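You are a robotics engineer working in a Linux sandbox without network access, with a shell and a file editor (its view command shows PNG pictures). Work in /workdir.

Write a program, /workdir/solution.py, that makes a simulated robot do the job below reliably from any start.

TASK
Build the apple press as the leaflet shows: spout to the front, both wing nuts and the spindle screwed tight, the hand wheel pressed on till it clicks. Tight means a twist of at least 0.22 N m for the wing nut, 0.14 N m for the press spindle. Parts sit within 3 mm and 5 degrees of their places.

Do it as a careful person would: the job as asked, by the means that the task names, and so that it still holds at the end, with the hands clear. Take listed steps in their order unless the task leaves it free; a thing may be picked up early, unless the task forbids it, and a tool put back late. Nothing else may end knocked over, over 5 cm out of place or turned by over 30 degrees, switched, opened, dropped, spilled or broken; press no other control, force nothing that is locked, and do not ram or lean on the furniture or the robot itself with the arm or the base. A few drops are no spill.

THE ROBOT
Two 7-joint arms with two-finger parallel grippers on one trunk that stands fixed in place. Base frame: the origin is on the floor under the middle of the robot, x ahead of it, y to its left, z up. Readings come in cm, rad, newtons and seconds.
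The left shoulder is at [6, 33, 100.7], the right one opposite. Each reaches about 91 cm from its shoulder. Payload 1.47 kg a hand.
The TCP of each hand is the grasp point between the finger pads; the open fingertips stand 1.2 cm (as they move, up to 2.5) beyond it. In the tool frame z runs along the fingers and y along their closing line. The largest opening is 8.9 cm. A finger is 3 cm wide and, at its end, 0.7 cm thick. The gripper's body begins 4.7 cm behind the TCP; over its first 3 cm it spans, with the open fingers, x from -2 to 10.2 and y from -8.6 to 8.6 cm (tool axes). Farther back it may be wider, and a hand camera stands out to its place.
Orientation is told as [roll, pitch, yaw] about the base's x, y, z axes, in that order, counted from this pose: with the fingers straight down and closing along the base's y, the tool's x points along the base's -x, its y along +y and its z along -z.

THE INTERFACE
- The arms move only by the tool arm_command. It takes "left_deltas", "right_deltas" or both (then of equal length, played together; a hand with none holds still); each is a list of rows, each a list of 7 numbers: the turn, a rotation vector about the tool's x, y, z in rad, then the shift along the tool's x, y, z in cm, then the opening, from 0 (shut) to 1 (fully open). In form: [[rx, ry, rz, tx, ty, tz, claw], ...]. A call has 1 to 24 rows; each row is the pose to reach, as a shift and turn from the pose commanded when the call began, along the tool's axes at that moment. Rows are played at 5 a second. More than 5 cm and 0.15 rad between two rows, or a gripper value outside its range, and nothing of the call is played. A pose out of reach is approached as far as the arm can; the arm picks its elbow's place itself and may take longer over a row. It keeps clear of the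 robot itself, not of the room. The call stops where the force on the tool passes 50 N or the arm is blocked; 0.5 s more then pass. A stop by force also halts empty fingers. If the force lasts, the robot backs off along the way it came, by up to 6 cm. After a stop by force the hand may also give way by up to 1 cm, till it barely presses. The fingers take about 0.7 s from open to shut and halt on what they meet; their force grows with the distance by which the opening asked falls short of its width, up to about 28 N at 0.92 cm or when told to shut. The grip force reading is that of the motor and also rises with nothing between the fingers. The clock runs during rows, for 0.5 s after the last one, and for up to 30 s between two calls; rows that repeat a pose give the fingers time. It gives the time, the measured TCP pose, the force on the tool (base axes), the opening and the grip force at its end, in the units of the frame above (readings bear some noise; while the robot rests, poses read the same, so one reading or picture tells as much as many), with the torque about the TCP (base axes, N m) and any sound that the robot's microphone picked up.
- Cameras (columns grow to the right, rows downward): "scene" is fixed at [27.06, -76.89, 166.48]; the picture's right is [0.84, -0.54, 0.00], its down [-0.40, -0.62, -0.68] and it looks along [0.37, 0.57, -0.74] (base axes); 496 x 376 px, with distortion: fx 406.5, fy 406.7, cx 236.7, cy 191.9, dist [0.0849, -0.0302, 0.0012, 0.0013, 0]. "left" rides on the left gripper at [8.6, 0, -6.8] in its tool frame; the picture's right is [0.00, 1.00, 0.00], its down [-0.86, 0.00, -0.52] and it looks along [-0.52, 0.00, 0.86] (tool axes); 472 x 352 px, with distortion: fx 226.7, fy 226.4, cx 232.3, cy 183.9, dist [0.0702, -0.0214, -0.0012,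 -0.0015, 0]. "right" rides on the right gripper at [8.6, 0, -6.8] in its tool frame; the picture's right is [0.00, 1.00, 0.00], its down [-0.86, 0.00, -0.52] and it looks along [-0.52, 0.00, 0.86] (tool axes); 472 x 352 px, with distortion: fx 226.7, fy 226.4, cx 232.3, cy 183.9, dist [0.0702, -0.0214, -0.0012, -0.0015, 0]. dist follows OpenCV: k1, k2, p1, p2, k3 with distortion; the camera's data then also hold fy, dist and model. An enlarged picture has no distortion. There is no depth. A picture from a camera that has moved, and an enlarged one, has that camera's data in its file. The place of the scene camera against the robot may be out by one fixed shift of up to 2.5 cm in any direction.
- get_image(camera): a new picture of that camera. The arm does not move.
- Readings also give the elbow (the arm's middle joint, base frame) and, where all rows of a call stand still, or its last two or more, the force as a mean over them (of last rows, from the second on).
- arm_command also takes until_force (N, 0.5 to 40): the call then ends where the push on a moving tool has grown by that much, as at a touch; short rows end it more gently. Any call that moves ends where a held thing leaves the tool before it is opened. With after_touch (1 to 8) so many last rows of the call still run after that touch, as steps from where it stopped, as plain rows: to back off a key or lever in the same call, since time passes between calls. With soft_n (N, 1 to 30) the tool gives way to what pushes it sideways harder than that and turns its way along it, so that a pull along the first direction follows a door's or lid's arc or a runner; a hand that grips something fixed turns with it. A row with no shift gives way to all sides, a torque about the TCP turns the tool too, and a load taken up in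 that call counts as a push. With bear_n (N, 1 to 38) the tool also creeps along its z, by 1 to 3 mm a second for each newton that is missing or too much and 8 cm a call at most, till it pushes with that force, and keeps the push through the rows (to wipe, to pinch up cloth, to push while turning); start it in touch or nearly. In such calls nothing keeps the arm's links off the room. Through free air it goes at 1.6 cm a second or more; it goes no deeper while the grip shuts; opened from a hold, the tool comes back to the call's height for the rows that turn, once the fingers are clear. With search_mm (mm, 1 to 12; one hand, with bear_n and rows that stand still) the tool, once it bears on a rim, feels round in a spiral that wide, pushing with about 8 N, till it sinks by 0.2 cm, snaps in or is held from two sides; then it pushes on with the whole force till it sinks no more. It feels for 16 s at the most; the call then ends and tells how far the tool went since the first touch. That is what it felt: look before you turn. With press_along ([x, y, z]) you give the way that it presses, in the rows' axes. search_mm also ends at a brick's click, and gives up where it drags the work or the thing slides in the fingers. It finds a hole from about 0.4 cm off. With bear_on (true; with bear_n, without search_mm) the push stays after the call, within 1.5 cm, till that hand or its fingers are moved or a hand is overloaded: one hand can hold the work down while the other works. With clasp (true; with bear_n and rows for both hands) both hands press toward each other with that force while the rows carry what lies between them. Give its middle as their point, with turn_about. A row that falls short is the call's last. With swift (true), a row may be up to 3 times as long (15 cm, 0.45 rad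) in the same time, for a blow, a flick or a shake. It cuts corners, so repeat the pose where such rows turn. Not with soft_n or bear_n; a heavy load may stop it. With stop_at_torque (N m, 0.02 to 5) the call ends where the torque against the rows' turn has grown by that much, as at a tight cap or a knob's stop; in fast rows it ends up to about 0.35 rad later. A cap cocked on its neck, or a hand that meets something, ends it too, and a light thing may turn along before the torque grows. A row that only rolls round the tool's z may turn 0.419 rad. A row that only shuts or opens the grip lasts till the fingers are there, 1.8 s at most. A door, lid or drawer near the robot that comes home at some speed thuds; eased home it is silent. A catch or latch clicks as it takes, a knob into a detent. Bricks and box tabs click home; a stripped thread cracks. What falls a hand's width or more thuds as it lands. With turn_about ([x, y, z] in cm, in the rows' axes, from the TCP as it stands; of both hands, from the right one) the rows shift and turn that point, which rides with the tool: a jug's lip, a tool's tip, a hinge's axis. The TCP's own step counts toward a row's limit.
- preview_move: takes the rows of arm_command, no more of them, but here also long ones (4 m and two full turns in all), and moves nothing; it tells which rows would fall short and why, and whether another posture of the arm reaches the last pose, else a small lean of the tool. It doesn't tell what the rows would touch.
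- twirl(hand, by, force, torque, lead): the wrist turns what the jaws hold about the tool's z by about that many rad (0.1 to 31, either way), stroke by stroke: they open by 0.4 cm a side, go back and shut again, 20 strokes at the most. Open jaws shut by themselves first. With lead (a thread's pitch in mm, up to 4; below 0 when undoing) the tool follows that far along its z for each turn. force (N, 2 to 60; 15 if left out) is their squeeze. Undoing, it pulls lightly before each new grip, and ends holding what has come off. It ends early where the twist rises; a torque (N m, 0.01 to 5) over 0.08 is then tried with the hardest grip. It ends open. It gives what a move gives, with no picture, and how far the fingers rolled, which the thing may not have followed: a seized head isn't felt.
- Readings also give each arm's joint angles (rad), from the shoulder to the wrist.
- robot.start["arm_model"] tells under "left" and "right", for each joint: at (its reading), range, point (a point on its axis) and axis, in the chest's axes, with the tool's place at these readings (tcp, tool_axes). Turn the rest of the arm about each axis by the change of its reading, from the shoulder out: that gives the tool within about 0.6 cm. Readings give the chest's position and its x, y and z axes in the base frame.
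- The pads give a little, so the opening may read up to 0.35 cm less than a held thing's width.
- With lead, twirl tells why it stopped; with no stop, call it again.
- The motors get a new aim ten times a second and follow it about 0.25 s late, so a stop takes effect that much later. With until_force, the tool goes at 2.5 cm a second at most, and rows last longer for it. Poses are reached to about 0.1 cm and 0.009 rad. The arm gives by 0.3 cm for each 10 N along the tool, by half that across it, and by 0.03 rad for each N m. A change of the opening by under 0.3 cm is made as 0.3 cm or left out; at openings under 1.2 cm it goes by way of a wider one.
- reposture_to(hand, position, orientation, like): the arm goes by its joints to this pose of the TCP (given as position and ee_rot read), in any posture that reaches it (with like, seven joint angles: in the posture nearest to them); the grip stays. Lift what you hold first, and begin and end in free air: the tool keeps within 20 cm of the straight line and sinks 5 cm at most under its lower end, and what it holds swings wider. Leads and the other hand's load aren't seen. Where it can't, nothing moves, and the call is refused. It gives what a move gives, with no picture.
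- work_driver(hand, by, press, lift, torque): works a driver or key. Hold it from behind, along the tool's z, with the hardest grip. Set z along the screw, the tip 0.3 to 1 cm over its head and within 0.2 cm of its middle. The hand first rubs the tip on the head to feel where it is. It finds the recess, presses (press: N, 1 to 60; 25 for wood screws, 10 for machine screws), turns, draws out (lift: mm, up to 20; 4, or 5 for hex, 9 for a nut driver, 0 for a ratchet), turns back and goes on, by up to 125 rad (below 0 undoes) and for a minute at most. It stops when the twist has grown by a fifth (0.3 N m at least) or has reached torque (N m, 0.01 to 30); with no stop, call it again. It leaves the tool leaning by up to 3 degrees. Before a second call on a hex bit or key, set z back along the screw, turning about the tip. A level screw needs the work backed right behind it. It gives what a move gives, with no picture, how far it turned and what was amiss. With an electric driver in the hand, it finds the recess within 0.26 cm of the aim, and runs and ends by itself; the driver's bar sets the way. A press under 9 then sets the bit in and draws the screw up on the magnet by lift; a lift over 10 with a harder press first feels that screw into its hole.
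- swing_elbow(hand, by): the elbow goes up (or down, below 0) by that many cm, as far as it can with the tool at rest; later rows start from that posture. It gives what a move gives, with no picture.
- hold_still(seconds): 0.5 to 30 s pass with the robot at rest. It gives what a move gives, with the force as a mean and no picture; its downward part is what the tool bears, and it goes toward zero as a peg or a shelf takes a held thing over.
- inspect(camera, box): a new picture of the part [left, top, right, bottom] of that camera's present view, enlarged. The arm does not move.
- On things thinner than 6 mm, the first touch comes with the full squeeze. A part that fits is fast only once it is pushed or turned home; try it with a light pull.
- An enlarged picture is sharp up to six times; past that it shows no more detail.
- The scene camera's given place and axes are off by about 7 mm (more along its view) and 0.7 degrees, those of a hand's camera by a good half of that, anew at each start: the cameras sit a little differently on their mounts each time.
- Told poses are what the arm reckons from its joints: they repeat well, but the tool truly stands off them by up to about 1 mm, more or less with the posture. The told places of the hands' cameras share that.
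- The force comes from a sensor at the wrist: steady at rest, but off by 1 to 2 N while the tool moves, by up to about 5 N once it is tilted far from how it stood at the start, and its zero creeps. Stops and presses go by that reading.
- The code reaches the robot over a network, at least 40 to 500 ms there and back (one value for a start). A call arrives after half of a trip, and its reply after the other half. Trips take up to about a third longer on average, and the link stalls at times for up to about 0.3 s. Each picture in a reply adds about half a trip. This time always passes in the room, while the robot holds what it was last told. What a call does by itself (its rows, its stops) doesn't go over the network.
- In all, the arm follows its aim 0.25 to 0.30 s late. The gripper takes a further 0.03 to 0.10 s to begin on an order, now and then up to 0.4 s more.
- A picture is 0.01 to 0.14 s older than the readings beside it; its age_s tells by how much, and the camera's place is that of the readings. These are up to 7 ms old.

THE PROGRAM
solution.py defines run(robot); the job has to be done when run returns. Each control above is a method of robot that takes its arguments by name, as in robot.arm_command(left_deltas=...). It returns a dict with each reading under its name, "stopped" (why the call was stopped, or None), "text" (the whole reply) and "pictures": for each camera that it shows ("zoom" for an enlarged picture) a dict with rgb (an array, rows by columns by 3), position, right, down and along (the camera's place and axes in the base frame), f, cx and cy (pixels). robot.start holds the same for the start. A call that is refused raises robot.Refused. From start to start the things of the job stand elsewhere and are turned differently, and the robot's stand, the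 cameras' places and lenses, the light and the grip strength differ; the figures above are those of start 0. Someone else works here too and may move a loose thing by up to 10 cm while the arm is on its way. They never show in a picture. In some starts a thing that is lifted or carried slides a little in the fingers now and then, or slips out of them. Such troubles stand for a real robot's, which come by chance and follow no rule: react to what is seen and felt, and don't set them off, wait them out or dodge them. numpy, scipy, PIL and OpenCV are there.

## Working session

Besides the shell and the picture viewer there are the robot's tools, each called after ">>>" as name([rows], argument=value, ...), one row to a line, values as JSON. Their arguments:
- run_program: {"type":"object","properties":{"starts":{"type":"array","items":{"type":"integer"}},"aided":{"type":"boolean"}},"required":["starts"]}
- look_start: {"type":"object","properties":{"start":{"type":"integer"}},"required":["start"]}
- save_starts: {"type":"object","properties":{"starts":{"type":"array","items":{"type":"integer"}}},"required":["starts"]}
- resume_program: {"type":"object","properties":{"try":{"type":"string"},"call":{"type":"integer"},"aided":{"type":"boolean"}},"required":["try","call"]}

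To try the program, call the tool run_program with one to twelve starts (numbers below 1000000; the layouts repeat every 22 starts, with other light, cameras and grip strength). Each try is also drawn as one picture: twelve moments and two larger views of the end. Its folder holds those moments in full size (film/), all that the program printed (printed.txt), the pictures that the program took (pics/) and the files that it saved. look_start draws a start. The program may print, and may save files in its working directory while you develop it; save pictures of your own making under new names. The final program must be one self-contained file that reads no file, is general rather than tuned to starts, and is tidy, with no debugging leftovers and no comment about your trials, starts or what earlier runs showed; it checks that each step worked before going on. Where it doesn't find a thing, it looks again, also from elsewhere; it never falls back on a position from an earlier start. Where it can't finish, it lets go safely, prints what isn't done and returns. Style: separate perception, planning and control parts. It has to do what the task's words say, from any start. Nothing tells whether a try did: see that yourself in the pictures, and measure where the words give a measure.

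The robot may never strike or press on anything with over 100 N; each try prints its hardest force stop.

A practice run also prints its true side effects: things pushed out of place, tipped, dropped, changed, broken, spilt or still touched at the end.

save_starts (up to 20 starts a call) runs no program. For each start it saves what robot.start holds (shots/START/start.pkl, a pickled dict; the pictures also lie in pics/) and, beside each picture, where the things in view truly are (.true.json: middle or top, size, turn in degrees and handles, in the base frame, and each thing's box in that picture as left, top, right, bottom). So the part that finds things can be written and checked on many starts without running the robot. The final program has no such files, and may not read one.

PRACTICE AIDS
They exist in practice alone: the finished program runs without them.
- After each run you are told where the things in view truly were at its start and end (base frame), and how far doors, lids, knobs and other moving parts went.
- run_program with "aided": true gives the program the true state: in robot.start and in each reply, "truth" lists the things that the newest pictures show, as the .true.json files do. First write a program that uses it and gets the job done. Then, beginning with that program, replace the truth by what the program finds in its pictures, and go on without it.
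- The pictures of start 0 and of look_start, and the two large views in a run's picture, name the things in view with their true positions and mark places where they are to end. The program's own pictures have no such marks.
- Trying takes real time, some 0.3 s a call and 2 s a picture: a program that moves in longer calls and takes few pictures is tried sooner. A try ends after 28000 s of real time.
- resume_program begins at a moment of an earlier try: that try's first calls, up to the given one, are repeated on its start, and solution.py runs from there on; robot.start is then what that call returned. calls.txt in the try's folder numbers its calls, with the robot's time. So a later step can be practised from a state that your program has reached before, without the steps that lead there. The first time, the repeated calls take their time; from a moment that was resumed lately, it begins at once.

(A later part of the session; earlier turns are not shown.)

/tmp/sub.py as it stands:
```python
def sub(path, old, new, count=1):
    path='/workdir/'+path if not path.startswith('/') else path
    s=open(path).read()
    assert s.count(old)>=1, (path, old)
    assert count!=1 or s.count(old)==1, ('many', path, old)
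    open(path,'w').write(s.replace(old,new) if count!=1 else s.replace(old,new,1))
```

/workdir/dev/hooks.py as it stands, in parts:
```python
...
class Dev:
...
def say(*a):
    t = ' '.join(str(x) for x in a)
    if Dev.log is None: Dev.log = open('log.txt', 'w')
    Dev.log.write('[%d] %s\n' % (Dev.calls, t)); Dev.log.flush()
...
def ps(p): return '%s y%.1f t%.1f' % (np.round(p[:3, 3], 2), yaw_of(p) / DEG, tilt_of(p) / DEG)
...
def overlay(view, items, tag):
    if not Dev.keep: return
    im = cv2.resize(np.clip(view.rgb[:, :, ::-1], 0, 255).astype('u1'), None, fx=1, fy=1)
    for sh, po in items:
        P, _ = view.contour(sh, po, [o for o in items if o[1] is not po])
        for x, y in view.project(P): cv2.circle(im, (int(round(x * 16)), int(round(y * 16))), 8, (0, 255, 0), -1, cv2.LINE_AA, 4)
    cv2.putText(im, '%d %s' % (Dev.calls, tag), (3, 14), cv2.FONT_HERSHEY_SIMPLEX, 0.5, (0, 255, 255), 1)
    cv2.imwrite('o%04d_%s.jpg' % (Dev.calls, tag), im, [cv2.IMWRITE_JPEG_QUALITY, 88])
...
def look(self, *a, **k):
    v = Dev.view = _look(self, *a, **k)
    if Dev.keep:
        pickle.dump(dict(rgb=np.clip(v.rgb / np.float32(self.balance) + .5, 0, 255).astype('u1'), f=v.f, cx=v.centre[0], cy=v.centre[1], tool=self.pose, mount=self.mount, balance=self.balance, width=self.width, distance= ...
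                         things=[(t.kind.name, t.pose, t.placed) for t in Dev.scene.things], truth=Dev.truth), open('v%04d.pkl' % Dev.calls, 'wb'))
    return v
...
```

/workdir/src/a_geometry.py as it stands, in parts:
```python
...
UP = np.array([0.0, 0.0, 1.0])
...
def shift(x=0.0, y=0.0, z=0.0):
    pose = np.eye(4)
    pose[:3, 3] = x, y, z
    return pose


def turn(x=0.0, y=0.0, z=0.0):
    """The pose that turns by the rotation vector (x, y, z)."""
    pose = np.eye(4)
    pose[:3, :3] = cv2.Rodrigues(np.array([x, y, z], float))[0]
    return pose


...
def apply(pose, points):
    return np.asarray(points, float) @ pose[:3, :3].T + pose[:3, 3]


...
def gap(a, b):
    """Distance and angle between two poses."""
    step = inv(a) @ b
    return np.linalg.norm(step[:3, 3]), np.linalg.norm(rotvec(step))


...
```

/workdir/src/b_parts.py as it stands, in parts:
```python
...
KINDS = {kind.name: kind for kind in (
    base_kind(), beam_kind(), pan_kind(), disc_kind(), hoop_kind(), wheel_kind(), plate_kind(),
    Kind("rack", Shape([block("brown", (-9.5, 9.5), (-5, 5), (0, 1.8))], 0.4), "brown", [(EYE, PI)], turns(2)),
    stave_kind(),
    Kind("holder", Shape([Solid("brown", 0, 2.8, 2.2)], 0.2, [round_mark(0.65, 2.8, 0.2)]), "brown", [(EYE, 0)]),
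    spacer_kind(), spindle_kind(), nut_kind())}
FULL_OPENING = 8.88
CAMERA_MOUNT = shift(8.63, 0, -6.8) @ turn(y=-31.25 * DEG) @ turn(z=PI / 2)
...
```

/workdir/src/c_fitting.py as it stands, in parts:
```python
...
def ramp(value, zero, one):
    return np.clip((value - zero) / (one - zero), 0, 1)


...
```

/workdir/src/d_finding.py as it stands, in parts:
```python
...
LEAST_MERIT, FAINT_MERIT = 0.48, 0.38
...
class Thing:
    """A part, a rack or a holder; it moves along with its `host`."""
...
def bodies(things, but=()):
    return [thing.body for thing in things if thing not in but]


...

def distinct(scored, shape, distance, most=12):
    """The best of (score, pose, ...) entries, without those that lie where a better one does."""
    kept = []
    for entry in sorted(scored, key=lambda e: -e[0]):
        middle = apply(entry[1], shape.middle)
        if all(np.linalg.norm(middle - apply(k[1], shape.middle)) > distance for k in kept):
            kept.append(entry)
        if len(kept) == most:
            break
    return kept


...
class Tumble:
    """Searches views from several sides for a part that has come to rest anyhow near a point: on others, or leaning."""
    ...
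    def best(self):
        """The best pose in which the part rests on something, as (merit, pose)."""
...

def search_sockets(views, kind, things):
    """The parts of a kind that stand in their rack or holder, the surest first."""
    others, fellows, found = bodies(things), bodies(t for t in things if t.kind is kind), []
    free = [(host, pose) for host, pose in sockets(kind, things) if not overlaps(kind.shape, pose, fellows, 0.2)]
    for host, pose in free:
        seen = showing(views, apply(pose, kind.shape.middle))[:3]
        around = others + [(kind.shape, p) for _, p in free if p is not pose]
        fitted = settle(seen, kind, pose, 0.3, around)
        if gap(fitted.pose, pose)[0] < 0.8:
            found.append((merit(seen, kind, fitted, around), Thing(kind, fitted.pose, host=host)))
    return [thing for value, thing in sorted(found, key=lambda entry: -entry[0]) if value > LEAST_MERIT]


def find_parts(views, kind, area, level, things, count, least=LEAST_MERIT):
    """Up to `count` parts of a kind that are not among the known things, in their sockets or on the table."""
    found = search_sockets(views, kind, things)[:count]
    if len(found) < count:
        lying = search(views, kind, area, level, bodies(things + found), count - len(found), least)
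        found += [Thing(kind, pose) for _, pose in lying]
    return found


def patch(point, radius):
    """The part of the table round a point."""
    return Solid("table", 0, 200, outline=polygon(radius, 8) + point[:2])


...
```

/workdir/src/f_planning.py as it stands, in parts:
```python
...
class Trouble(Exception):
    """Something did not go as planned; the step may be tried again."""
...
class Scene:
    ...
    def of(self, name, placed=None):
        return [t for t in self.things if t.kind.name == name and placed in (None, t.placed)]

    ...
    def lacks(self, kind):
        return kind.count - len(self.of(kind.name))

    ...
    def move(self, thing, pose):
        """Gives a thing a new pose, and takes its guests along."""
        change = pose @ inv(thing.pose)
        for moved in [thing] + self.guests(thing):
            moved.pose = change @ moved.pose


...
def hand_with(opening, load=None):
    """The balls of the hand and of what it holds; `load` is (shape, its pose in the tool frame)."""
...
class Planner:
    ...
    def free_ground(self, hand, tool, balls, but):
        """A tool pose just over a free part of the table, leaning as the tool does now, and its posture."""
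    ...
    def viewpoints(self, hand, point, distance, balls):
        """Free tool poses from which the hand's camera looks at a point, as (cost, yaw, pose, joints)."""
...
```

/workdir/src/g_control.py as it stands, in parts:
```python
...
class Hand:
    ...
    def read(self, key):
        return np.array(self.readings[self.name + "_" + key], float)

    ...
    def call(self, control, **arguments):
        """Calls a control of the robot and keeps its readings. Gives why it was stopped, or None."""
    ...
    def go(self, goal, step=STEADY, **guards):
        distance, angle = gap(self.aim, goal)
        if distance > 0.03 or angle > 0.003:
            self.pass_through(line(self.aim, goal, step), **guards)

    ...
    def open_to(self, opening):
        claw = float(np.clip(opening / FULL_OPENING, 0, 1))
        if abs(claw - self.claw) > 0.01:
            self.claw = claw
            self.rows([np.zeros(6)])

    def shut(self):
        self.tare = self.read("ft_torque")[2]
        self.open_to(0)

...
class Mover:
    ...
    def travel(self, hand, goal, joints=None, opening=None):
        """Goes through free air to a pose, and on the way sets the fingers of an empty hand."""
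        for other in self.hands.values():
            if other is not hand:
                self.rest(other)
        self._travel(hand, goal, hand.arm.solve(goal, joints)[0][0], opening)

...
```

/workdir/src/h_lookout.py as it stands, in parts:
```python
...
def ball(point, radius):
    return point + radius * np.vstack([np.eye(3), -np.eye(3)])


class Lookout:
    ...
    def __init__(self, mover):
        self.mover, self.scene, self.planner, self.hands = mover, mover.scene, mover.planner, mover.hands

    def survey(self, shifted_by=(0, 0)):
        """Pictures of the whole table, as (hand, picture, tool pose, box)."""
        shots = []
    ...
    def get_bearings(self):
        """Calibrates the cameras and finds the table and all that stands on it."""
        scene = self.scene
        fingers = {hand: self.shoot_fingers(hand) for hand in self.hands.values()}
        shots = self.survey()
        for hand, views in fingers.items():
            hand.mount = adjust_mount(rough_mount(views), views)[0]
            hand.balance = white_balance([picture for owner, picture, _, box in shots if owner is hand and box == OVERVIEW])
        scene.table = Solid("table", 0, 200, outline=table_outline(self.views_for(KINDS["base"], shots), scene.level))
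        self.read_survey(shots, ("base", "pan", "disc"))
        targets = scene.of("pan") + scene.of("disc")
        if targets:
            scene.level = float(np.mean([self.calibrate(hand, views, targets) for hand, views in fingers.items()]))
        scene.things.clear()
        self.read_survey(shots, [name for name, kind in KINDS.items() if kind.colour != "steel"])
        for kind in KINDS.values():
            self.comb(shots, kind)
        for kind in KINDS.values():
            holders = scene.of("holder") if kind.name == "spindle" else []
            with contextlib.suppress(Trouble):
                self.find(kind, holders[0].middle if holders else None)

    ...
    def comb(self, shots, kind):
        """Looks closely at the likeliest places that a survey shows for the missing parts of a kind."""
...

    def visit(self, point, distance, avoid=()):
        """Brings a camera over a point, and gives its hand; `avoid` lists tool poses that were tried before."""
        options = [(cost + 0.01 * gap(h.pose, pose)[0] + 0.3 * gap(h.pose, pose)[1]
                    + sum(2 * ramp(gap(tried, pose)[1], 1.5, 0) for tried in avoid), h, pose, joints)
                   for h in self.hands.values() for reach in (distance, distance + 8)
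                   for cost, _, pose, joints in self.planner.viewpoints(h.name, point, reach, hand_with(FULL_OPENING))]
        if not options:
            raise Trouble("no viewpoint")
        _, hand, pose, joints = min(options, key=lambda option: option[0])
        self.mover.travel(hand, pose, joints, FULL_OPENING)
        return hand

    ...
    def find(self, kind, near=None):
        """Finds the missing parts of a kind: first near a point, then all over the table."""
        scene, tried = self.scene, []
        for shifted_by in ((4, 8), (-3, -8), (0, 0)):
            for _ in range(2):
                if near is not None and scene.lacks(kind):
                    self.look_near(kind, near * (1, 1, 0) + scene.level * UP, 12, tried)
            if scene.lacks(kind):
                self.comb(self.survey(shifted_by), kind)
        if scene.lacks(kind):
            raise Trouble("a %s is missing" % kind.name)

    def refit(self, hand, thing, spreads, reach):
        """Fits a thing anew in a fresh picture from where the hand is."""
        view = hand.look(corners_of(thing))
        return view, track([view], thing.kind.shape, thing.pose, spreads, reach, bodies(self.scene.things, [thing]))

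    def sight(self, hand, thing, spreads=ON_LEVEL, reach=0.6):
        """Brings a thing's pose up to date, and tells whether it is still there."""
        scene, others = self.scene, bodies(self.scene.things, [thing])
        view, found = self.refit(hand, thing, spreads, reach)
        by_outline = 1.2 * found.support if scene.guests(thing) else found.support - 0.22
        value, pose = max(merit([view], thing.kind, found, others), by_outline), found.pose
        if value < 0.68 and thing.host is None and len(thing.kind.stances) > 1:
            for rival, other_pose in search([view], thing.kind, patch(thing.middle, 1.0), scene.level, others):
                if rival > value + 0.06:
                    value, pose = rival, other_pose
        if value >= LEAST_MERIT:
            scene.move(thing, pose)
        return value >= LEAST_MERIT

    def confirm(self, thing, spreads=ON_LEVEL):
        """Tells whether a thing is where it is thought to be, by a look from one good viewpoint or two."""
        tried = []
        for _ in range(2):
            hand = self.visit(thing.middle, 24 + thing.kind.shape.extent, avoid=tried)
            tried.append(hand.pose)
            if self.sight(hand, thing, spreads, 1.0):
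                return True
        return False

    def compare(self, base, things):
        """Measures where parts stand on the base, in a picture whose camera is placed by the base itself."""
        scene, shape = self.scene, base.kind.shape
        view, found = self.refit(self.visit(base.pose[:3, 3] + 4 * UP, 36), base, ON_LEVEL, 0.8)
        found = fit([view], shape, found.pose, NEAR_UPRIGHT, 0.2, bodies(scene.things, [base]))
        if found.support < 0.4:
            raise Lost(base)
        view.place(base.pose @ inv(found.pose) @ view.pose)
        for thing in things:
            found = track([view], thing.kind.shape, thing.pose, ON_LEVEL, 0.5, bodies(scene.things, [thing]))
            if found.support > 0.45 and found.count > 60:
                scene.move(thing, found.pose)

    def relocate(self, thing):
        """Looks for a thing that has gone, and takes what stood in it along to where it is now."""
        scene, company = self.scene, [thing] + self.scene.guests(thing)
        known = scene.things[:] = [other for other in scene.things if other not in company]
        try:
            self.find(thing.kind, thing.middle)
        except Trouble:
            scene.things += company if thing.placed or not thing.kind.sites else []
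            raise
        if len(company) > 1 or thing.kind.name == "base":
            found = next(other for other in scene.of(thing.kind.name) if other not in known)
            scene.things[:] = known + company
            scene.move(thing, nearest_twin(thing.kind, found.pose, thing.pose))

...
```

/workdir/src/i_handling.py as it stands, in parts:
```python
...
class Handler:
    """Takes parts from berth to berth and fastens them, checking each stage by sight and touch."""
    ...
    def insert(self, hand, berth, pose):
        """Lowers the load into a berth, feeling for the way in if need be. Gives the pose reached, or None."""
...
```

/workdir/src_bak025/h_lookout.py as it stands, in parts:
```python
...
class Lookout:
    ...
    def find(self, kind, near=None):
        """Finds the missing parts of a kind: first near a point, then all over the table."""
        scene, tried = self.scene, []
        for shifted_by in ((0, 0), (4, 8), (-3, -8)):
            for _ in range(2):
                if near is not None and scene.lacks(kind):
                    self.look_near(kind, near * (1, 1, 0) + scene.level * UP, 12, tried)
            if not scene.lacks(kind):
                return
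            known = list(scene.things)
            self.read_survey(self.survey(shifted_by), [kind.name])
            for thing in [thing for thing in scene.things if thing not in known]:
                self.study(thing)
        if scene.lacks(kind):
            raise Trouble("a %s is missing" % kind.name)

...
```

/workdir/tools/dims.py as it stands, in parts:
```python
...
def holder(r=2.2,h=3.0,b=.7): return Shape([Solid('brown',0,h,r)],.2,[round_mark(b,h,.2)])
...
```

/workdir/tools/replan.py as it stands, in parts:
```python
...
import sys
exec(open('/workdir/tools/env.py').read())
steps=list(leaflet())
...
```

```bash
cd /workdir && cat > /tmp/ed.py <<'EOF'
import re,sys
sys.path.insert(0,'/workdir/tools')
from sub import sub
D,H='src/d_finding.py','src/h_lookout.py'
sub(D,'''def distinct(scored''','''def sure_merit(kind):
    """The merit that a close look has to give; a plain piece of wood is the most easily mistaken."""
    return 0.65 if kind.name == "stave" else LEAST_MERIT


def distinct(scored''')
sub(D,'def search_sockets(views, kind, things):','def search_sockets(views, kind, things, least):')
sub(D,'if value > LEAST_MERIT]','if value > least]')
sub(D,'search_sockets(views, kind, things)[:count]','search_sockets(views, kind, things, max(least, LEAST_MERIT))[:count]')
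sub(H,'''mover.planner, mover.hands

    def survey''','''mover.planner, mover.hands
        self.last_seen = {}

    def survey''')
sub(H,'''        for kind in KINDS.values():
            holders = scene.of("holder") if kind.name == "spindle" else []
            with contextlib.suppress(Trouble):
                self.find(kind, holders[0].middle if holders else None)
''','''        for holder in scene.of("holder"):
            self.last_seen["spindle"] = holder.middle
        for kind in KINDS.values():
            with contextlib.suppress(Trouble):
                self.find(kind)
''')
s=open('/workdir/'+H).read()
a=s.index('    def visit('); b=s.index('    def refit(')
new='''    def visit(self, point, distance, tried):
        """Brings a camera over a point, and gives its hand. It shuns the camera poses in `tried`, and adds to them."""
        options = [(cost + 0.01 * gap(h.pose, pose)[0] + 0.3 * gap(h.pose, pose)[1]
                    + sum(3 * ramp(gap(camera, pose @ CAMERA_MOUNT)[0], distance, 0) for camera in tried), h, pose, joints)
                   for h in self.hands.values() for reach in (distance, distance + 8)
                   for cost, _, pose, joints in self.planner.viewpoints(h.name, point, reach, hand_with(FULL_OPENING))]
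        if not options:
            raise Trouble("no viewpoint")
        _, hand, pose, joints = min(options, key=lambda option: option[0])
        tried.append(pose @ CAMERA_MOUNT)
        self.mover.travel(hand, pose, joints, FULL_OPENING)
        return hand

    def study(self, suspect):
        """Adds to the scene the part that a close look, from one side or two, shows where one is suspected."""
        scene, kind, point, tried = self.scene, suspect.kind, suspect.middle, []
        with contextlib.suppress(Trouble):
            for _ in range(2):
                view = self.visit(point, 28, tried).look(ball(point, kind.shape.extent + 2))
                if found := find_parts([view], kind, patch(point, 1.5), scene.level, scene.things, 1, sure_merit(kind)):
                    scene.things += found
                    return True
        return False

    def look_near(self, kind, point, radius):
        """Looks round a point for a part, from one side after another; at last also on and against other things."""
        scene, tried, views = self.scene, [], []
        for _ in range(3):
            views.append(self.visit(point, 36, tried).look(ball(point, radius + kind.shape.extent)))
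            for suspect in find_parts(views[-1:], kind, patch(point, radius), scene.level, scene.things, 1, FAINT_MERIT):
                if self.study(suspect):
                    return
        if kind.sites:
            value, pose = Tumble(views, kind, point, radius, scene.table, scene.level, bodies(scene.things)).best()
            scene.things += [Thing(kind, pose)] if value > sure_merit(kind) + 0.05 else []

    def find(self, kind):
        """Finds the missing parts of a kind: first near where one was last seen, then all over the table."""
        scene = self.scene
        for shifted_by in ((4, 8), (-3, -8), (0, 0)):
            if scene.lacks(kind) and kind.name in self.last_seen:
                with contextlib.suppress(Trouble):
                    self.look_near(kind, np.array([*self.last_seen[kind.name][:2] + 0.4 * np.array(shifted_by), scene.level]), 12)
            if scene.lacks(kind):
                self.comb(self.survey(shifted_by), kind)
        if scene.lacks(kind):
            raise Trouble("a %s is missing" % kind.name)

'''
open('/workdir/'+H,'w').write(s[:a]+new+s[b:])
sub(H,'((4, 8), (-3, -8), (0, 0))','((0, 0), (4, 8), (-3, -8))')
sub(H,'''        if value >= LEAST_MERIT:
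            scene.move(thing, pose)
        return value >= LEAST_MERIT
''','''        there = value >= sure_merit(thing.kind)
        if there:
            scene.move(thing, pose)
        return there
''')
sub(H,'''        tried = []
        for _ in range(2):
            hand = self.visit(thing.middle, 24 + thing.kind.shape.extent, avoid=tried)
            tried.append(hand.pose)
            if self.sight(hand, thing, spreads, 1.0):
                return True
        return False
''','''        tried, distance = [], 24 + thing.kind.shape.extent
        return any(self.sight(self.visit(thing.middle, distance, tried), thing, spreads, 1.0) for _ in range(2))
''')
sub(H,'4 * UP, 36), base','4 * UP, 36, []), base')
sub(H,'''        try:
            self.find(thing.kind, thing.middle)''','''        self.last_seen[thing.kind.name] = thing.middle
        try:
            self.find(thing.kind)''')
EOF
python3 /tmp/ed.py; grep -n "visit\|look_near\|\.find(\|search_sockets" src/*.py dev/hooks.py dev/t2.py; cat dev/hooks.py dev/t2.py res10.sh
```

```text
src/d_finding.py:276:def search_sockets(views, kind, things, least):
src/d_finding.py:291:    found = search_sockets(views, kind, things, max(least, LEAST_MERIT))[:count]
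src/h_lookout.py:96:                self.find(kind)
src/h_lookout.py:114:    def visit(self, point, distance, tried):
src/h_lookout.py:132:                view = self.visit(point, 28, tried).look(ball(point, kind.shape.extent + 2))
src/h_lookout.py:138:    def look_near(self, kind, point, radius):
src/h_lookout.py:142:            views.append(self.visit(point, 36, tried).look(ball(point, radius + kind.shape.extent)))
src/h_lookout.py:156:                    self.look_near(kind, np.array([*self.last_seen[kind.name][:2] + 0.4 * np.array(shifted_by), scene.level]), 12)
src/h_lookout.py:185:        return any(self.sight(self.visit(thing.middle, distance, tried), thing, spreads, 1.0) for _ in range(2))
src/h_lookout.py:190:        view, found = self.refit(self.visit(base.pose[:3, 3] + 4 * UP, 36, []), base, ON_LEVEL, 0.8)
src/h_lookout.py:206:            self.find(thing.kind)
src/j_assembly.py:127:                self.lookout.find(KINDS[step.part])
dev/hooks.py:130:wrapped(Lookout, 'look_near', lambda s, r, kind, *a: '%s lacks %d' % (kind.name, s.scene.lacks(kind)))


# ---- development hooks ----
import pickle, time, base64, zlib
np.set_printoptions(suppress=True, linewidth=220, precision=3)
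class Dev:
    calls = 0; n = 0; truth = {}; keep = True; log = None; full = None
def say(*a):
    t = ' '.join(str(x) for x in a)
    if Dev.log is None: Dev.log = open('log.txt', 'w')
    Dev.log.write('[%d] %s\n' % (Dev.calls, t)); Dev.log.flush()
class Spy:
    def __init__(s, robot): s._r = robot; s.start = robot.start; s.Refused = robot.Refused; s.note(robot.start)
    def note(s, reply):
        if reply.get('truth'): Dev.truth = reply['truth']
    def __getattr__(s, name):
        f = getattr(s._r, name)
        def g(**k):
            Dev.calls += 1
            try: r = f(**k)
            except s._r.Refused as e:
                say('REFUSED', name, e); raise
            s.note(r)
            h = k.get('hand') or ('left' if 'left_deltas' in k else 'right' if 'right_deltas' in k else None)
            if h:
                if Dev.full is None: Dev.full = open('full.txt', 'w')
                rows = k.get(h + '_deltas')
                Dev.full.write('[%d] t%.1f %s %s %s -> %s %s w%s F%s T%s g%s\n' % (Dev.calls, r['t'], h[0], name[:4], ('n%d %s' % (len(rows), np.round(rows[-1], 3))) if rows else '', r[h + '_position'], r[h + '_ee_rot'], r[h + '_grip_width'], r[h + '_ft_force'], r[h + '_ft_torque'], r[h + '_gripper_force'])); Dev.full.flush()
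            lines = [l for l in r.get('text', '').split('\n') if l and not l.startswith(('left_', 'right_', 'chest', 't:', 'truth')) and 'joints allow a turn' not in l and 'times; it has an f' not in l]
            if lines:
                say(name, {a: b for a, b in k.items() if 'deltas' not in a and a not in ('position', 'orientation', 'like')}, '->', ' | '.join(lines).replace("the force on the tool changed by as much as was asked; the commanded pose now lies on the row's line, as far along as the tool got", 'TOUCH')[:420])
            return r
        return g
def true_poses(name):
    out = []
    for t in Dev.truth or []:
        if t['name'].split()[-1] == name:
            P = shift(*t['centre'][:2], t['foot_top_z'][0]) @ turn(z=t['yaw'] * DEG)
            out.append((P @ shift(0, 1.6) if name == 'pan' else P, t))
    return out
def vs_truth(thing, pose=None):
    pose = thing.pose if pose is None else pose
    T = true_poses(thing.kind.name)
    if not T: return ''
    mid = apply(pose, thing.kind.shape.middle)
    if thing.kind.name == 'pan': mid = apply(pose, (0, -1.6, 1.2))
    P, t = min(T, key=lambda e: np.linalg.norm(np.array(e[1]['centre']) - mid))
    per = {'disc': 45, 'wheel': 72, 'pan': 360, 'base': 360}.get(thing.kind.name, 180)
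    return 'err %s yaw %.1f (true tilt %s)' % (np.round(mid - t['centre'], 2), wrap(yaw_of(pose) / DEG - t['yaw'], per), t.get('tilt'))
def ps(p): return '%s y%.1f t%.1f' % (np.round(p[:3, 3], 2), yaw_of(p) / DEG, tilt_of(p) / DEG)
def dp(a, b):
    return '%s %s' % (np.round(b[:3, 3] - a[:3, 3], 3), np.round(rotvec(b @ inv(a)) / DEG, 2))
def overlay(view, items, tag):
    if not Dev.keep: return
    im = cv2.resize(np.clip(view.rgb[:, :, ::-1], 0, 255).astype('u1'), None, fx=1, fy=1)
    for sh, po in items:
        P, _ = view.contour(sh, po, [o for o in items if o[1] is not po])
        for x, y in view.project(P): cv2.circle(im, (int(round(x * 16)), int(round(y * 16))), 8, (0, 255, 0), -1, cv2.LINE_AA, 4)
    cv2.putText(im, '%d %s' % (Dev.calls, tag), (3, 14), cv2.FONT_HERSHEY_SIMPLEX, 0.5, (0, 255, 255), 1)
    cv2.imwrite('o%04d_%s.jpg' % (Dev.calls, tag), im, [cv2.IMWRITE_JPEG_QUALITY, 88])
_look = Hand.look
def look(self, *a, **k):
    v = Dev.view = _look(self, *a, **k)
    if Dev.keep:
        pickle.dump(dict(rgb=np.clip(v.rgb / np.float32(self.balance) + .5, 0, 255).astype('u1'), f=v.f, cx=v.centre[0], cy=v.centre[1], tool=self.pose, mount=self.mount, balance=self.balance, width=self.width, distance=v.scale * v.f,
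                         things=[(t.kind.name, t.pose, t.placed) for t in Dev.scene.things], truth=Dev.truth), open('v%04d.pkl' % Dev.calls, 'wb'))
    return v
Hand.look = look
_refit = Lookout.refit
def refit(self, hand, thing, *a, **k):
    v, f = _refit(self, hand, thing, *a, **k)
    say('refit', thing.kind.name, 'sup %.2f n%d' % (f.support, f.count), dp(thing.pose, f.pose), vs_truth(thing, f.pose))
    overlay(v, [(thing.kind.shape, f.pose)] + bodies(self.scene.things, [thing]), 'fit_' + thing.kind.name)
    return v, f
Lookout.refit = refit
_cg = Lookout.check_grasp
def check_grasp(self, hand, *a, **k):
    g = hand.grasp; f = _cg(self, hand, *a, **k)
    say('grasp', hand.load.kind.name, 'sup %.2f n%d' % (f.support, f.count), 'tool-frame', dp(g, hand.grasp), 'w', hand.width, vs_truth(hand.load))
    overlay(Dev.view, bodies(self.scene.things), 'held_' + hand.load.kind.name)
    return f
Lookout.check_grasp = check_grasp
_tr = Mover._travel
def _travel(self, hand, goal, joints, *a):
    c = Dev.calls; _tr(self, hand, goal, joints, *a)
    say('travel', hand.name, np.round(goal[:3, 3], 1), 'calls', Dev.calls - c, 'miss', dp(goal, hand.pose), 'dq %.2f' % np.abs(hand.joints - joints).max())
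Mover._travel = _travel
def snapshot(mover, tag):
    sc = mover.scene
    st = dict(level=sc.level, table=sc.table.outline, things=[(t.kind.name, t.pose, t.placed) for t in sc.things], hosts=[sc.things.index(t.host) if t.host in sc.things else None for t in sc.things], calls=Dev.calls,
              hands={n: (h.mount, h.balance, h.claw) for n, h in mover.hands.items()}, start={k: v for k, v in Dev.start.items() if k in ('arm_model', 'chest position', 'chest axes')},
              lens={n: h.lens for n, h in mover.hands.items()}, readings={k: v for k, v in mover.readings.items() if k.startswith(('left_', 'right_'))})
    pickle.dump(st, open('state_%s.pkl' % tag, 'wb')); say('SNAPSHOT', tag)
STATE = None
def prepare(robot):
    robot = Spy(robot)
    st = pickle.loads(zlib.decompress(base64.b64decode(STATE))) if STATE else None
    if st:
        robot.start = {**st['readings'], **robot.start, **st['start'], 'pictures': {n: {**l, 'rgb': np.zeros((352, 472, 3))} for n, l in st['lens'].items()}}
        Dev.calls = st['calls']
    Dev.start = robot.start
    return robot, st
def restore(mover, st):
    Dev.scene = sc = mover.scene
    if st:
        sc.level, sc.table = st['level'], Solid('table', 0, 200, outline=st['table'])
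        sc.things += [Thing(KINDS[k], shift(*p[:3, 3]) @ turn(*rotvec(p)), pl) for k, p, pl in st['things']]
        for t, k in zip(sc.things, st.get('hosts', [])): t.host = None if k is None else sc.things[k]
        for n, h in mover.hands.items(): h.mount, h.balance, h.claw = st['hands'][n]

_pt = Hand.pass_through
def pass_through(self, poses, **k):
    q = self.joints
    try: _pt(self, poses, **k)
    except Trouble:
        say('NOT ARRIVED', self.name, ps(self.pose), dp(self.pose, poses[-1]), 'q0', q, 'q', self.joints, 'ik', self.arm.solve(poses[-1])); raise
Hand.pass_through = pass_through
def wrapped(cls, name, note):
    f = getattr(cls, name)
    def g(self, *a, **k):
        r = f(self, *a, **k); t = note(self, r, *a, **k)
        if t: say(name, t)
        return r
    setattr(cls, name, g)
def ft(h): return '%s %s' % (h.read("ft_force"), h.read("ft_torque"))
wrapped(Handler, 'lower', lambda s, r, hand, pose, entry: '%s proud %.2f %s %s %s' % (hand.load.kind.name, r, dp(pose, hand.load.pose), ft(hand), vs_truth(hand.load)))
wrapped(Hand, 'seek', lambda s, r, *a: ps(s.load.pose) + ft(s))
wrapped(Lookout, 'sight', lambda s, r, hand, thing, *a, **k: None if r else 'NOT SEEN ' + thing.kind.name)
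wrapped(Lookout, 'study', lambda s, r, thing: '%s %s %s' % (thing.kind.name, r, ps(s.scene.things[-1].pose if r else thing.pose)))
wrapped(Lookout, 'look_near', lambda s, r, kind, *a: '%s lacks %d' % (kind.name, s.scene.lacks(kind)))
wrapped(Planner, 'routable', lambda s, m, thing, plan: '%s c%.1f %s w%.1f t%.0f>%.0f %s -> %s %s' % (thing.kind.name, m.cost, m.take.hand, m.take.grip.site.width, 180 - tilt_of(m.take.tool) / DEG, 180 - tilt_of(m.leave.tool) / DEG, ps(m.take.part), ps(m.leave.part), m.target.host and m.target.host.kind.name))
wrapped(Assembly, 'fit_part', lambda s, t, step: 'misfit ' + dp(t.host.pose @ shift(z=step.travel) @ step.place, t.pose))
_work = Assembly.work_on
def work_on(self, step):
    say('=====', step.title, 'cpu %.0f' % time.process_time())
    try: _work(self, step)
    except Trouble as e:
        import traceback; say('TROUBLE', repr(e), [f.name + ':%d' % f.lineno for f in traceback.extract_tb(e.__traceback__)][-4:])
        Dev.troubles += 1
        if Dev.troubles > MAX_TROUBLES: raise SystemExit
        raise
    snapshot(self.mover, step.title.replace(' ', '_'))
    if step.title.replace(' ', '_') == LAST: raise SystemExit
Assembly.work_on = work_on
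Dev.troubles, MAX_TROUBLES, FIRST, LAST = 0, 6, None, None
def rel(base, t):
    p = true_place(t, Dev.scene); return '%s %s y%.1f' % (t.kind.name, np.round((inv(base.pose) @ t.pose)[:2, 3], 2), yaw_of(inv(p) @ t.pose) / DEG)
def true_rel(t):
    B, T = true_poses('base'), true_poses(t.kind.name)
    return np.round((inv(B[0][0]) @ T[0][0])[:2, 3], 2) if B and T else ''
def note_compare(s, r, base, things):
    overlay(Dev.view, bodies(s.scene.things), 'compare')
    return '; '.join('%s true %s' % (rel(base, t), true_rel(t)) for t in things)
wrapped(Lookout, 'compare', note_compare)
wrapped(Handler, 'nudge', lambda s, r, thing, hold, change: '%s %s w%.1f' % (thing.kind.name, hold.hand, hold.grip.site.width))
def run(robot):
    robot, st = prepare(robot)
    A = Assembly(robot); m = A.mover; restore(m, st)
    try:
        if not st:
            m.unfold(); A.lookout.get_bearings(); snapshot(m, 'found')
            for t in A.scene.things: say('have', t.kind.name, ps(t.pose), vs_truth(t))
        taken = []
        for step in A.steps:
            placed = [t for t in A.scene.of(step.part, True) if t not in taken]
            if not placed: break
            goal = A.scene.one(step.host).pose @ step.place if step.host else placed[0].pose
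            t = min(placed, key=lambda t: gap(t.pose, goal)[0]); taken.append(t)
            A.fitted[step] = A.finished[step] = t; t.host = A.scene.one(step.host) if step.host else None
        A.go_on(); A.withdraw()
    except (Trouble, SystemExit) as e:
        import traceback; say('END', repr(e), [f.name + ':%d' % f.lineno for f in traceback.extract_tb(e.__traceback__)][-4:])
    print('undone', [s.title for s in A.undone()][:1], 'cpu %.0f' % time.process_time())
#!/bin/bash
cd /workdir; cat dev/t2.py dev/t10.py > dev/_main.py; ./res.sh $1 $2 $3 dev/_main.py; python3 -c "import solution"
```

```bash
cd /workdir && cat > /tmp/ed.py <<'EOF'
import re,sys
sys.path.insert(0,'/workdir/tools')
from sub import sub
D,H='src/d_finding.py','src/h_lookout.py'
sub(H,'((0, 0), (4, 8), (-3, -8))','((4, 8), (-3, -8), (0, 0))')
sub(H,'''    def look_near(self, kind, point, radius):
        """Looks round a point for a part, from one side after another; at last also on and against other things."""
        scene, tried, views = self.scene, [], []
''','''    def look_near(self, kind, point, tried, radius=12):
        """Looks round a point for a part, from one side after another; at last also on and against other things."""
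        scene, views = self.scene, []
''')
sub(H,'''        scene = self.scene
        for shifted_by in''','''        scene, tried = self.scene, []
        for shifted_by in''')
sub(H,'''np.array([*self.last_seen[kind.name][:2] + 0.4 * np.array(shifted_by), scene.level]), 12)''','''np.array([*self.last_seen[kind.name][:2], scene.level]), tried)''')
EOF
python3 /tmp/ed.py
cat > dev/t10.py <<'EOF'
DROPS = {'stave': ['table', (0.5, 0.7, 0.2), (-0.9, -0.6, 1.0), (0.3, -0.9, 2.0)]}
_take = Handler.take
def take(self, thing, move):
    hand = _take(self, thing, move)
    if DROPS.get(thing.kind.name) and (thing.kind.name != 'stave' or move.source.host):
        d = DROPS[thing.kind.name].pop(0)
        if d == 'table':
            self.mover.travel(hand, *self.planner.free_ground(hand.name, hand.pose, hand.balls, [thing]))
            hand.go(hand.aim @ turn(x=0.25))
        else:
            hand.go(shift(z=d[2]) @ hand.aim); hand.go(shift(*d[:2]) @ hand.aim @ turn(x=0.1))
        say('DROP', ps(thing.pose))
        hand.open_to(hand.span + 2.2); hand.call('hold_still', seconds=1.5); hand.shut()
    return hand
Handler.take = take
MAX_TROUBLES = 12
EOF
cat >> dev/hooks.py <<'EOF'
_best = Tumble.best
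def best(self):
    value, pose = _best(self)
    say('tumble', self.kind.name, '%.2f' % value, ps(pose), apply(pose, self.kind.shape.middle), pose[2, :3], [(t['centre'], t['yaw'], t.get('tilt')) for t in Dev.truth or [] if self.kind.name in t['name'] and t.get('tilt')])
    for k, v in enumerate(self.views): overlay(v, [(self.kind.shape, pose)] + self.others, 'askew%d' % k)
    return value, pose
Tumble.best = best
EOF
./res10.sh 041_start31 basket_disc stave_8
```

```text
2914 solution.pyresume 041_start31 call 271
```

>>> resume_program(try="041_start31", call=271, aided=true)

```text
start 31: the program ran to its end; ended at 1883 s after 448 calls; force stops 0; side effects: press stave on the floor; picture: runs/045_start31/film.png
truly, at the start (base frame, cm): apple press base middle [74.2, -10.1, 82.9], turned -90.0 degrees; juice pan middle [76.7, 13.5, 75.2], turned -91.0 degrees; basket disc middle [82.8, -35.1, 75.6], turned -85.0 degrees; basket stave middle [55.4, 26.6, 78.3], turned -100.0 degrees; basket stave middle [54.6, 22.1, 78.3], turned -100.0 degrees; basket stave middle [53.8, 17.5, 78.3], turned -100.0 degrees; basket stave middle [53.0, 13.0, 78.3], turned -100.0 degrees; basket stave middle [61.7, 25.5, 78.3], turned -100.0 degrees; basket stave middle [60.9, 20.9, 78.3], turned -100.0 degrees; basket stave middle [60.1, 16.4, 78.3], turned -100.0 degrees; basket stave middle [59.3, 11.9, 78.3], turned -100.0 degrees; basket hoop middle [79.9, -54.4, 74.8], turned -55.0 degrees; pressing plate middle [74.5, 30.1, 77.1], turned -86.0 degrees; cross beam middle [52.6, -7.4, 75.6], turned -89.0 degrees; brass spacer middle [64.6, -28.3, 76.0], turned -168.0 degrees; brass spacer middle [59.8, -21.0, 76.0], turned 141.0 degrees
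truly, at the end (base frame, cm): apple press base middle [64.0, -10.1, 82.9], turned -78.0 degrees; juice pan middle [62.5, -10.5, 76.5], turned -77.0 degrees; basket stave middle [59.9, -7.6, 80.0], turned 58.0 degrees; basket stave middle [65.2, -15.0, 80.0], turned -167.0 degrees; basket stave middle [63.0, -5.4, 80.0], turned -167.0 degrees; basket stave middle [63.8, -4.5, 0.4], turned -122.0 degrees; basket stave middle [66.7, -6.1, 80.0], turned 147.0 degrees; basket stave middle [60.0, 25.5, 77.4], turned 10.0 degrees; basket stave middle [59.7, 13.9, 77.4], turned 127.0 degrees; basket stave middle [70.4, 13.3, 74.4], turned -147.0 degrees; basket hoop middle [79.9, -54.4, 74.8], turned -55.0 degrees; pressing plate middle [74.5, 30.1, 77.1], turned -86.0 degrees; cross beam middle [64.0, 40.0, 75.6], turned 0.0 degrees; brass spacer middle [54.0, -60.0, 76.0], turned 95.0 degrees; wing nut middle [53.9, -70.3, 75.1], turned 152.0 degrees; wing nut middle [56.1, -34.5, 75.1], turned -68.0 degrees
stave 1: the stave slipped
stave 1: the stave slipped
stave 1: the stave slipped
stave 1: the stave could not be gripped
stave 1: the stave slipped
stave 1: a stave is missing
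stave 3: the stave is not where it was
stave 3: the stave could not be gripped
stave 4: the stave is not where it was
stave 4: the stave could not be gripped
stave 4: the stave could not be gripped
stave 4: the stave could not be gripped
stave 5: the stave is not where it was
undone ['stave 5'] cpu 275
```

```bash
cd /workdir && W=230 ./lg 045_start31 | grep -v "travel\|SNAPSHOT\|grasp stave" | cut -c1-230 | head -150
```

```text
[271] ===== stave 1 cpu 1
[271] routable stave c1.1 right w0.8 t22>22 [59.36 11.93 74.69] y-101.3 t0.0 -> [63.09 -5.33 76.38] y-167.4 t0.0 disc
[274] refit stave sup 0.99 n105 [-0.004 -0.103 0.] [0. 0. 1.13] err [0.06 -0.07 0.14] yaw -0.1 
[283] DROP [67.87 17.78 77.27] y-154.2 t12.8
[286] TROUBLE Lost('the stave slipped') ['shut:1996', 'open_to:1992', 'rows:1918', 'call:1912']
[293] study stave True [68.32 16.29 74.49] y33.4 t90.0
[293] look_near stave lacks 0
[293] ===== stave 1 cpu 7
[293] routable stave c1.0 right w0.8 t22>22 [60.17 16.45 74.69] y-101.8 t0.0 -> [63.09 -5.33 76.38] y-167.4 t0.0 disc
[295] refit stave sup 1.00 n105 [0.012 -0.105 0.] [0. -0. 1.63] err [0.08 -0.06 0.14] yaw -0.2 
[302] DROP [59.99 17.19 77.62] y-97.9 t5.0
[305] TROUBLE Lost('the stave slipped') ['shut:1996', 'open_to:1992', 'rows:1918', 'call:1912']
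[312] study stave True [59.28 11.78 74.69] y79.2 t0.0
[312] look_near stave lacks 0
[312] ===== stave 1 cpu 12
[312] routable stave c1.0 right w0.8 t22>22 [60.97 21.02 74.69] y-101.0 t0.0 -> [63.09 -5.33 76.38] y-167.4 t0.0 disc
[314] refit stave sup 1.00 n105 [0.025 -0.17 0.] [0. -0. 1.09] err [0.1 -0.05 0.14] yaw 0.1 
[321] DROP [59.31 20.39 78.51] y-97.8 t5.5
[324] TROUBLE Lost('the stave slipped') ['shut:1996', 'open_to:1992', 'rows:1918', 'call:1912']
[331] study stave True [60.07 16.2 74.69] y81.0 t0.0
[331] look_near stave lacks 0
[331] ===== stave 1 cpu 18
[331] routable stave c1.1 right w0.8 t22>22 [59.28 11.78 74.69] y-100.8 t0.0 -> [63.09 -5.33 76.38] y-167.4 t0.0 disc
[333] refit stave sup 0.52 n105 [0.076 0.265 0.] [0. 0. -0.02] err [-0.35 -1.86 1.04] yaw 65.1 (true tilt 90)
[338] TROUBLE Lost('the stave could not be gripped') ['take:2900', 'take:2366', 'grip:2362', 'back_off:2355']
[340] refit rack sup 0.89 n137 [0.062 -0.112 0.] [0. 0. -0.13] 
[342] refit stave sup 0.77 n48 [-0.128 -0.141 0.] [0. -0. 0.07] err [-0.43 -2.11 1.04] yaw 65.1 (true tilt 90)
[342] ===== stave 1 cpu 22
[342] routable stave c1.1 right w0.8 t23>22 [53.08 12.96 74.69] y-100.7 t0.0 -> [63.09 -5.33 76.38] y-167.4 t0.0 disc
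[344] refit stave sup 0.98 n105 [0.008 0.004 0.] [0. 0. 0.6] err [0.08 -0.04 0.14] yaw -0.1 
[351] DROP [52.73 12.19 79.43] y-97.9 t4.9
[352] {} -> heard: thud
[353] hold_still {'seconds': 1.5} -> heard: thud, thud
[354] TROUBLE Lost('the stave slipped') ['shut:1996', 'open_to:1992', 'rows:1918', 'call:1912']
[362] study stave False [49.24 -4.62 74.49] y179.8 t90.0
[368] study stave False [49.24 3.63 74.49] y-0.2 t90.0
[375] study stave False [49.67 12.55 74.49] y180.0 t90.0
[375] tumble stave 0.46 [53.78 17.95 76.17] y-10.0 t90.4 [53.128 14.253 76.148] [-0.008 1. -0.006] [([63.8, -4.5, 0.4], -122.0, 90), ([60.0, 25.5, 77.4], 100.0, 90), ([59.7, 13.9, 77.4], -1.0, 90), ([70.4, 13.3, 74.4], -147.0, 90)
[375] look_near stave lacks 1
[411] study stave False [49.24 35.7 74.49] y0.1 t90.0
[415] study stave False [49.21 6.03 74.49] y-0.3 t90.0
[419] study stave False [49.19 -6.89 74.49] y-0.3 t90.0
[425] study stave False [50.42 28.27 75.69] y44.7 t90.0
[431] study stave False [49.3 9.06 74.49] y0.1 t90.0
[437] study stave False [50.31 16.98 74.49] y-179.8 t90.0
[437] tumble stave 0.42 [50.44 12.68 76.06] y-99.2 t88.4 [54.139 12.073 76.158] [-0.07 -0.997 0.027] [([63.8, -4.5, 0.4], -122.0, 90), ([60.0, 25.5, 77.4], 100.0, 90), ([59.7, 13.9, 77.4], -1.0, 90), ([70.4, 13.3, 74.4], -147.0, 9
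[437] look_near stave lacks 1
[472] study stave False [75.87 53.47 75.69] y134.7 t90.0
[476] study stave False [60.93 53.46 75.69] y134.8 t90.0
[480] study stave False [52.6 53.41 75.69] y135.3 t90.0
[486] study stave False [49.32 4.46 74.49] y1.0 t90.0
[492] study stave False [49.08 28.55 74.49] y-0.0 t90.0
[500] study stave False [42.56 19.24 74.09] y80.7 t0.0
[500] tumble stave 0.52 [51.06 12.57 76.13] y77.5 t90.4 [54.723 11.761 76.107] [-0.046 0.999 -0.007] [([63.8, -4.5, 0.4], -122.0, 90), ([60.0, 25.5, 77.4], 100.0, 90), ([59.7, 13.9, 77.4], -1.0, 90), ([70.4, 13.3, 74.4], -147.0, 9
[500] look_near stave lacks 1
[534] study stave False [60.99 20.94 74.69] y81.0 t0.0
[540] study stave False [85.58 -73.55 75.69] y134.9 t90.0
[548] study stave False [49.25 51.94 74.49] y0.0 t90.0
[548] ===== stave 1 cpu 220
[548] routable stave c1.0 right w0.8 t22>22 [53.92 17.49 74.69] y-100.8 t0.0 -> [63.09 -5.33 76.38] y-167.4 t0.0 disc
[555] refit stave sup 1.00 n105 [-0.039 -0.028 0.] [-0. -0. 0.93] err [0.08 -0.04 0.14] yaw 0.1 
[565] refit disc sup 0.95 n351 [-0.077 -0.121 0.008] [-0. -0. -0.24] err [-0.02 -0.03 0.09] yaw 0.4 
[567] {'until_force': 5.0} -> stopped in row 21 (right hand): TOUCH
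[567] lower stave proud -0.01 [0.031 0.041 -0.011] [0.1 -0.08 -0.11] [-0.4 0.3 1.] [-0.05 -0.04 0.01] err [0.06 -0.01 0.03] yaw 0.3 
[570] refit stave sup 0.94 n105 [-0.017 0.025 0.] [0. 0. -0.27] err [0.01 -0.02 0.04] yaw 0.1 
[570] fit_part misfit [-0.017 0.025 0.] [0. -0. -0.27]
[570] ===== stave 2 cpu 225
[570] routable stave c0.8 right w0.8 t22>22 [54.74 22. 74.69] y-100.7 t0.0 -> [65.13 -15.02 76.39] y-167.6 t0.0 disc
[573] refit stave sup 0.98 n105 [-0.067 0.016 0.] [0. -0. 0.58] err [0.08 -0.09 0.14] yaw -0.1 
[583] refit disc sup 0.93 n339 [0.011 -0.016 -0.014] [-0. 0. -0.09] err [-0.01 -0.05 0.08] yaw 0.3 
[585] {'until_force': 5.0} -> stopped in row 22 (right hand): TOUCH
[585] lower stave proud 0.01 [0.067 -0.002 0.014] [0.16 -0.15 0.11] [-0.2 0.5 0.9] [-0.07 0.01 0.] err [0.09 -0.05 0.04] yaw 0.4 
[588] refit stave sup 0.90 n105 [0.038 -0.021 0.] [0. -0. -0.04] err [-0.03 -0.06 0.13] yaw 0.2 
[588] fit_part misfit [0.038 -0.021 0.] [-0. -0. -0.04]
[588] ===== stave 3 cpu 229
[588] routable stave c1.1 right w0.8 t0>0 [59.27 11.79 74.69] y79.1 t0.0 -> [66.74 -6.13 76.38] y-32.7 t0.0 disc
[591] refit stave sup 0.49 n90 [0.027 -0.133 0.] [-0. -0. 1.42] err [-0.4 -2.25 1.04] yaw -89.5 (true tilt 90)
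[591] sight NOT SEEN stave
[591] TROUBLE Lost('the stave is not where it was') ['take:2900', 'take:2366', 'grip:2358', 'reach_for:2340']
[593] refit rack sup 0.89 n138 [-0.102 -0.002 0.] [0. 0. 0.05] 
[595] refit stave sup 0.78 n48 [0.049 0.005 0.] [-0. 0. 0.29] err [-0.47 -2.11 1.04] yaw 89.4 (true tilt 90)
[595] ===== stave 3 cpu 233
[595] routable stave c1.2 left w0.8 t8>8 [59.23 11.79 74.69] y79.4 t0.0 -> [66.74 -6.13 76.38] y147.3 t0.0 disc
[603] refit stave sup 0.65 n90 [0.024 0.007 0.] [0. -0. -0.19] err [-0.45 -2.1 1.04] yaw 89.2 (true tilt 90)
[608] TROUBLE Lost('the stave could not be gripped') ['take:2900', 'take:2366', 'grip:2362', 'back_off:2355']
[610] refit rack sup 0.87 n140 [-0.047 0.076 0.] [0. 0. 0.05] 
[612] refit stave sup 0.76 n48 [0.04 0.066 0.] [-0. -0. 0.43] err [-0.45 -1.96 1.04] yaw 89.7 (true tilt 90)
[612] ===== stave 3 cpu 237
[612] routable stave c1.2 left w0.8 t8>8 [61.67 25.51 74.69] y-100.0 t0.0 -> [66.74 -6.13 76.38] y147.3 t0.0 disc
[615] refit stave sup 0.99 n105 [0.09 0.003 0.] [0. 0. -0.11] err [0.06 0.02 0.14] yaw -0.1 
[626] refit disc sup 0.90 n319 [0.015 0.075 -0.047] [0. 0. 0.21] err [0.01 0.02 0.03] yaw -0.5 
[628] {'until_force': 5.0} -> stopped in row 21 (left hand): TOUCH
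[628] lower stave proud 0.06 [-0.018 -0.088 0.062] [-0.19 0.12 -0.25] [-0.3 0.2 1.2] [0.01 -0.02 0.02] err [0.03 -0.02 0.14] yaw 0.2 
[631] refit stave sup 0.91 n105 [-0.068 -0.087 0.] [-0. -0. -0.09] err [-0.03 -0.03 -0.02] yaw 0.4 
[631] fit_part misfit [-0.068 -0.087 0.] [0. 0. -0.09]
[631] ===== stave 4 cpu 240
[631] routable stave c1.1 right w0.8 t0>0 [59.25 11.94 74.69] y-100.3 t0.0 -> [59.97 -7.54 76.33] y-122.5 t0.0 disc
[638] refit stave sup 0.38 n72 [0.059 -0.075 0.] [0. -0. -0.22] err [-0.39 -2.03 1.04] yaw -56.5 (true tilt 90)
[638] sight NOT SEEN stave
[638] TROUBLE Lost('the stave is not where it was') ['take:2900', 'take:2366', 'grip:2358', 'reach_for:2340']
[640] refit rack sup 0.89 n142 [0.11 -0.097 0.] [0. 0. -0.12] 
[642] refit stave sup 0.76 n48 [-0.101 -0.058 0.] [0. 0. 0.14] err [-0.46 -2.12 1.04] yaw -56.3 (true tilt 90)
[642] ===== stave 4 cpu 245
[642] routable stave c1.1 left w0.8 t0>0 [59.24 11.78 74.69] y79.7 t0.0 -> [59.97 -7.54 76.33] y57.5 t0.0 disc
[647] refit stave sup 0.68 n105 [0. -0.03 0.] [0. 0. -1.22] err [-0.46 -2.15 1.04] yaw -57.5 (true tilt 90)
[652] TROUBLE Lost('the stave could not be gripped') ['take:2900', 'take:2366', 'grip:2362', 'back_off:2355']
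[654] refit rack sup 0.89 n141 [-0.03 0.094 0.] [0. 0. 0.16] 
[656] refit stave sup 0.76 n48 [0.018 0.087 0.] [0. 0. 0.72] err [-0.45 -1.96 1.04] yaw -56.6 (true tilt 90)
[656] ===== stave 4 cpu 249
[656] routable stave c1.1 left w0.8 t0>0 [60.07 16.16 74.69] y81.0 t0.0 -> [59.97 -7.54 76.33] y57.5 t0.0 disc
[658] refit stave sup 0.59 n79 [0.007 -0.137 0.] [0. 0. -0.78] err [0.37 2.12 1.04] yaw -55.8 (true tilt 90)
[663] TROUBLE Lost('the stave could not be gripped') ['take:2900', 'take:2366', 'grip:2362', 'back_off:2355']
[665] refit rack sup 0.90 n141 [-0.057 -0. 0.] [0. 0. -0.] 
[667] refit stave sup 0.75 n48 [-0.002 -0.11 0.] [0. 0. -0.49] err [0.31 2.01 1.04] yaw -56.3 (true tilt 90)
[667] ===== stave 4 cpu 254
[667] routable stave c1.2 left w0.8 t0>0 [60.01 15.91 74.69] y-100.3 t0.0 -> [59.97 -7.54 76.33] y57.5 t0.0 disc
[670] refit stave sup 0.66 n105 [0.02 0.046 0.] [0. 0. -2.25] err [0.33 2.05 1.04] yaw -58.5 (true tilt 90)
[675] TROUBLE Lost('the stave could not be gripped') ['take:2900', 'take:2366', 'grip:2362', 'back_off:2355']
[677] refit rack sup 0.92 n140 [0.025 0.033 0.] [0. 0. 0.03] 
[679] refit stave sup 0.56 n48 [0.022 -0.194 0.] [0. 0. -0.47] err [0.38 1.89 1.04] yaw -58.9 (true tilt 90)
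[679] ===== stave 4 cpu 259
[679] routable stave c1.2 left w0.8 t0>0 [55.42 26.61 74.69] y79.5 t0.0 -> [59.97 -7.54 76.33] y-122.5 t0.0 disc
[681] refit stave sup 0.98 n105 [0.034 0.088 0.] [0. 0. 0.34] err [0.06 0.09 0.14] yaw -0.2 
[692] refit disc sup 0.92 n318 [-0.02 -0.025 -0.048] [0. -0. 0.04] err [-0.01 0. -0.02] yaw 0.5 
[694] {'until_force': 5.0} -> stopped in row 20 (left hand): TOUCH
[695] {'until_force': 5.0} -> stopped in row 6 (left hand): TOUCH
[695] lower stave proud 0.11 [-0.067 -0.049 0.111] [-0.09 -0.06 -0.21] [-0.2 0. 0.6] [0.04 -0.05 0.01] err [-0.02 -0.01 0.04] yaw -0.7 
[698] refit stave sup 0.96 n105 [-0.056 -0.024 0.] [0. -0. -0.04] err [-0. 0.01 0.03] yaw -0.5 
[698] fit_part misfit [-0.056 -0.024 0.] [-0. 0. -0.04]
[698] ===== stave 5 cpu 264
[698] routable stave c1.5 right w0.8 t0>0 [59.22 11.97 74.69] y-100.6 t0.0 -> [61.45 -14.33 76.28] y147.5 t0.0 disc
[706] refit stave sup 0.39 n84 [0.049 -0.136 0.] [-0. 0. 0.53] err [-0.43 -2.06 1.04] yaw -47.1 (true tilt 90)
[706] sight NOT SEEN stave
[706] TROUBLE Lost('the stave is not where it was') ['take:2900', 'take:2366', 'grip:2358', 'reach_for:2340']
[708] refit rack sup 0.89 n144 [0.044 -0.153 0.] [0. 0. -0.12] 
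[711] refit stave sup 0.81 n95 [0.045 -0.032 0.] [0. 0. -0.35] err [-0.4 -2.12 1.04] yaw -48.1 (true tilt 90)
[711] ===== stave 5 cpu 270
[711] routable stave c1.8 right w0.8 t0>0 [59.3 11.78 74.69] y78.9 t0.0 -> [61.45 -14.33 76.28] y147.5 t0.0 disc
[714] refit stave sup 0.65 n105 [-0.083 -0.075 0.] [0. 0. 0.58] err [-0.49 -2.19 1.04] yaw -47.5 (true tilt 90)
[719] TROUBLE Lost('the stave could not be gripped') ['take:2900', 'take:2366', 'grip:2362', 'back_off:2355']
[719] END SystemExit() ['run:2893', 'go_on:2696', 'attempt:2681', 'work_on:2856']
```

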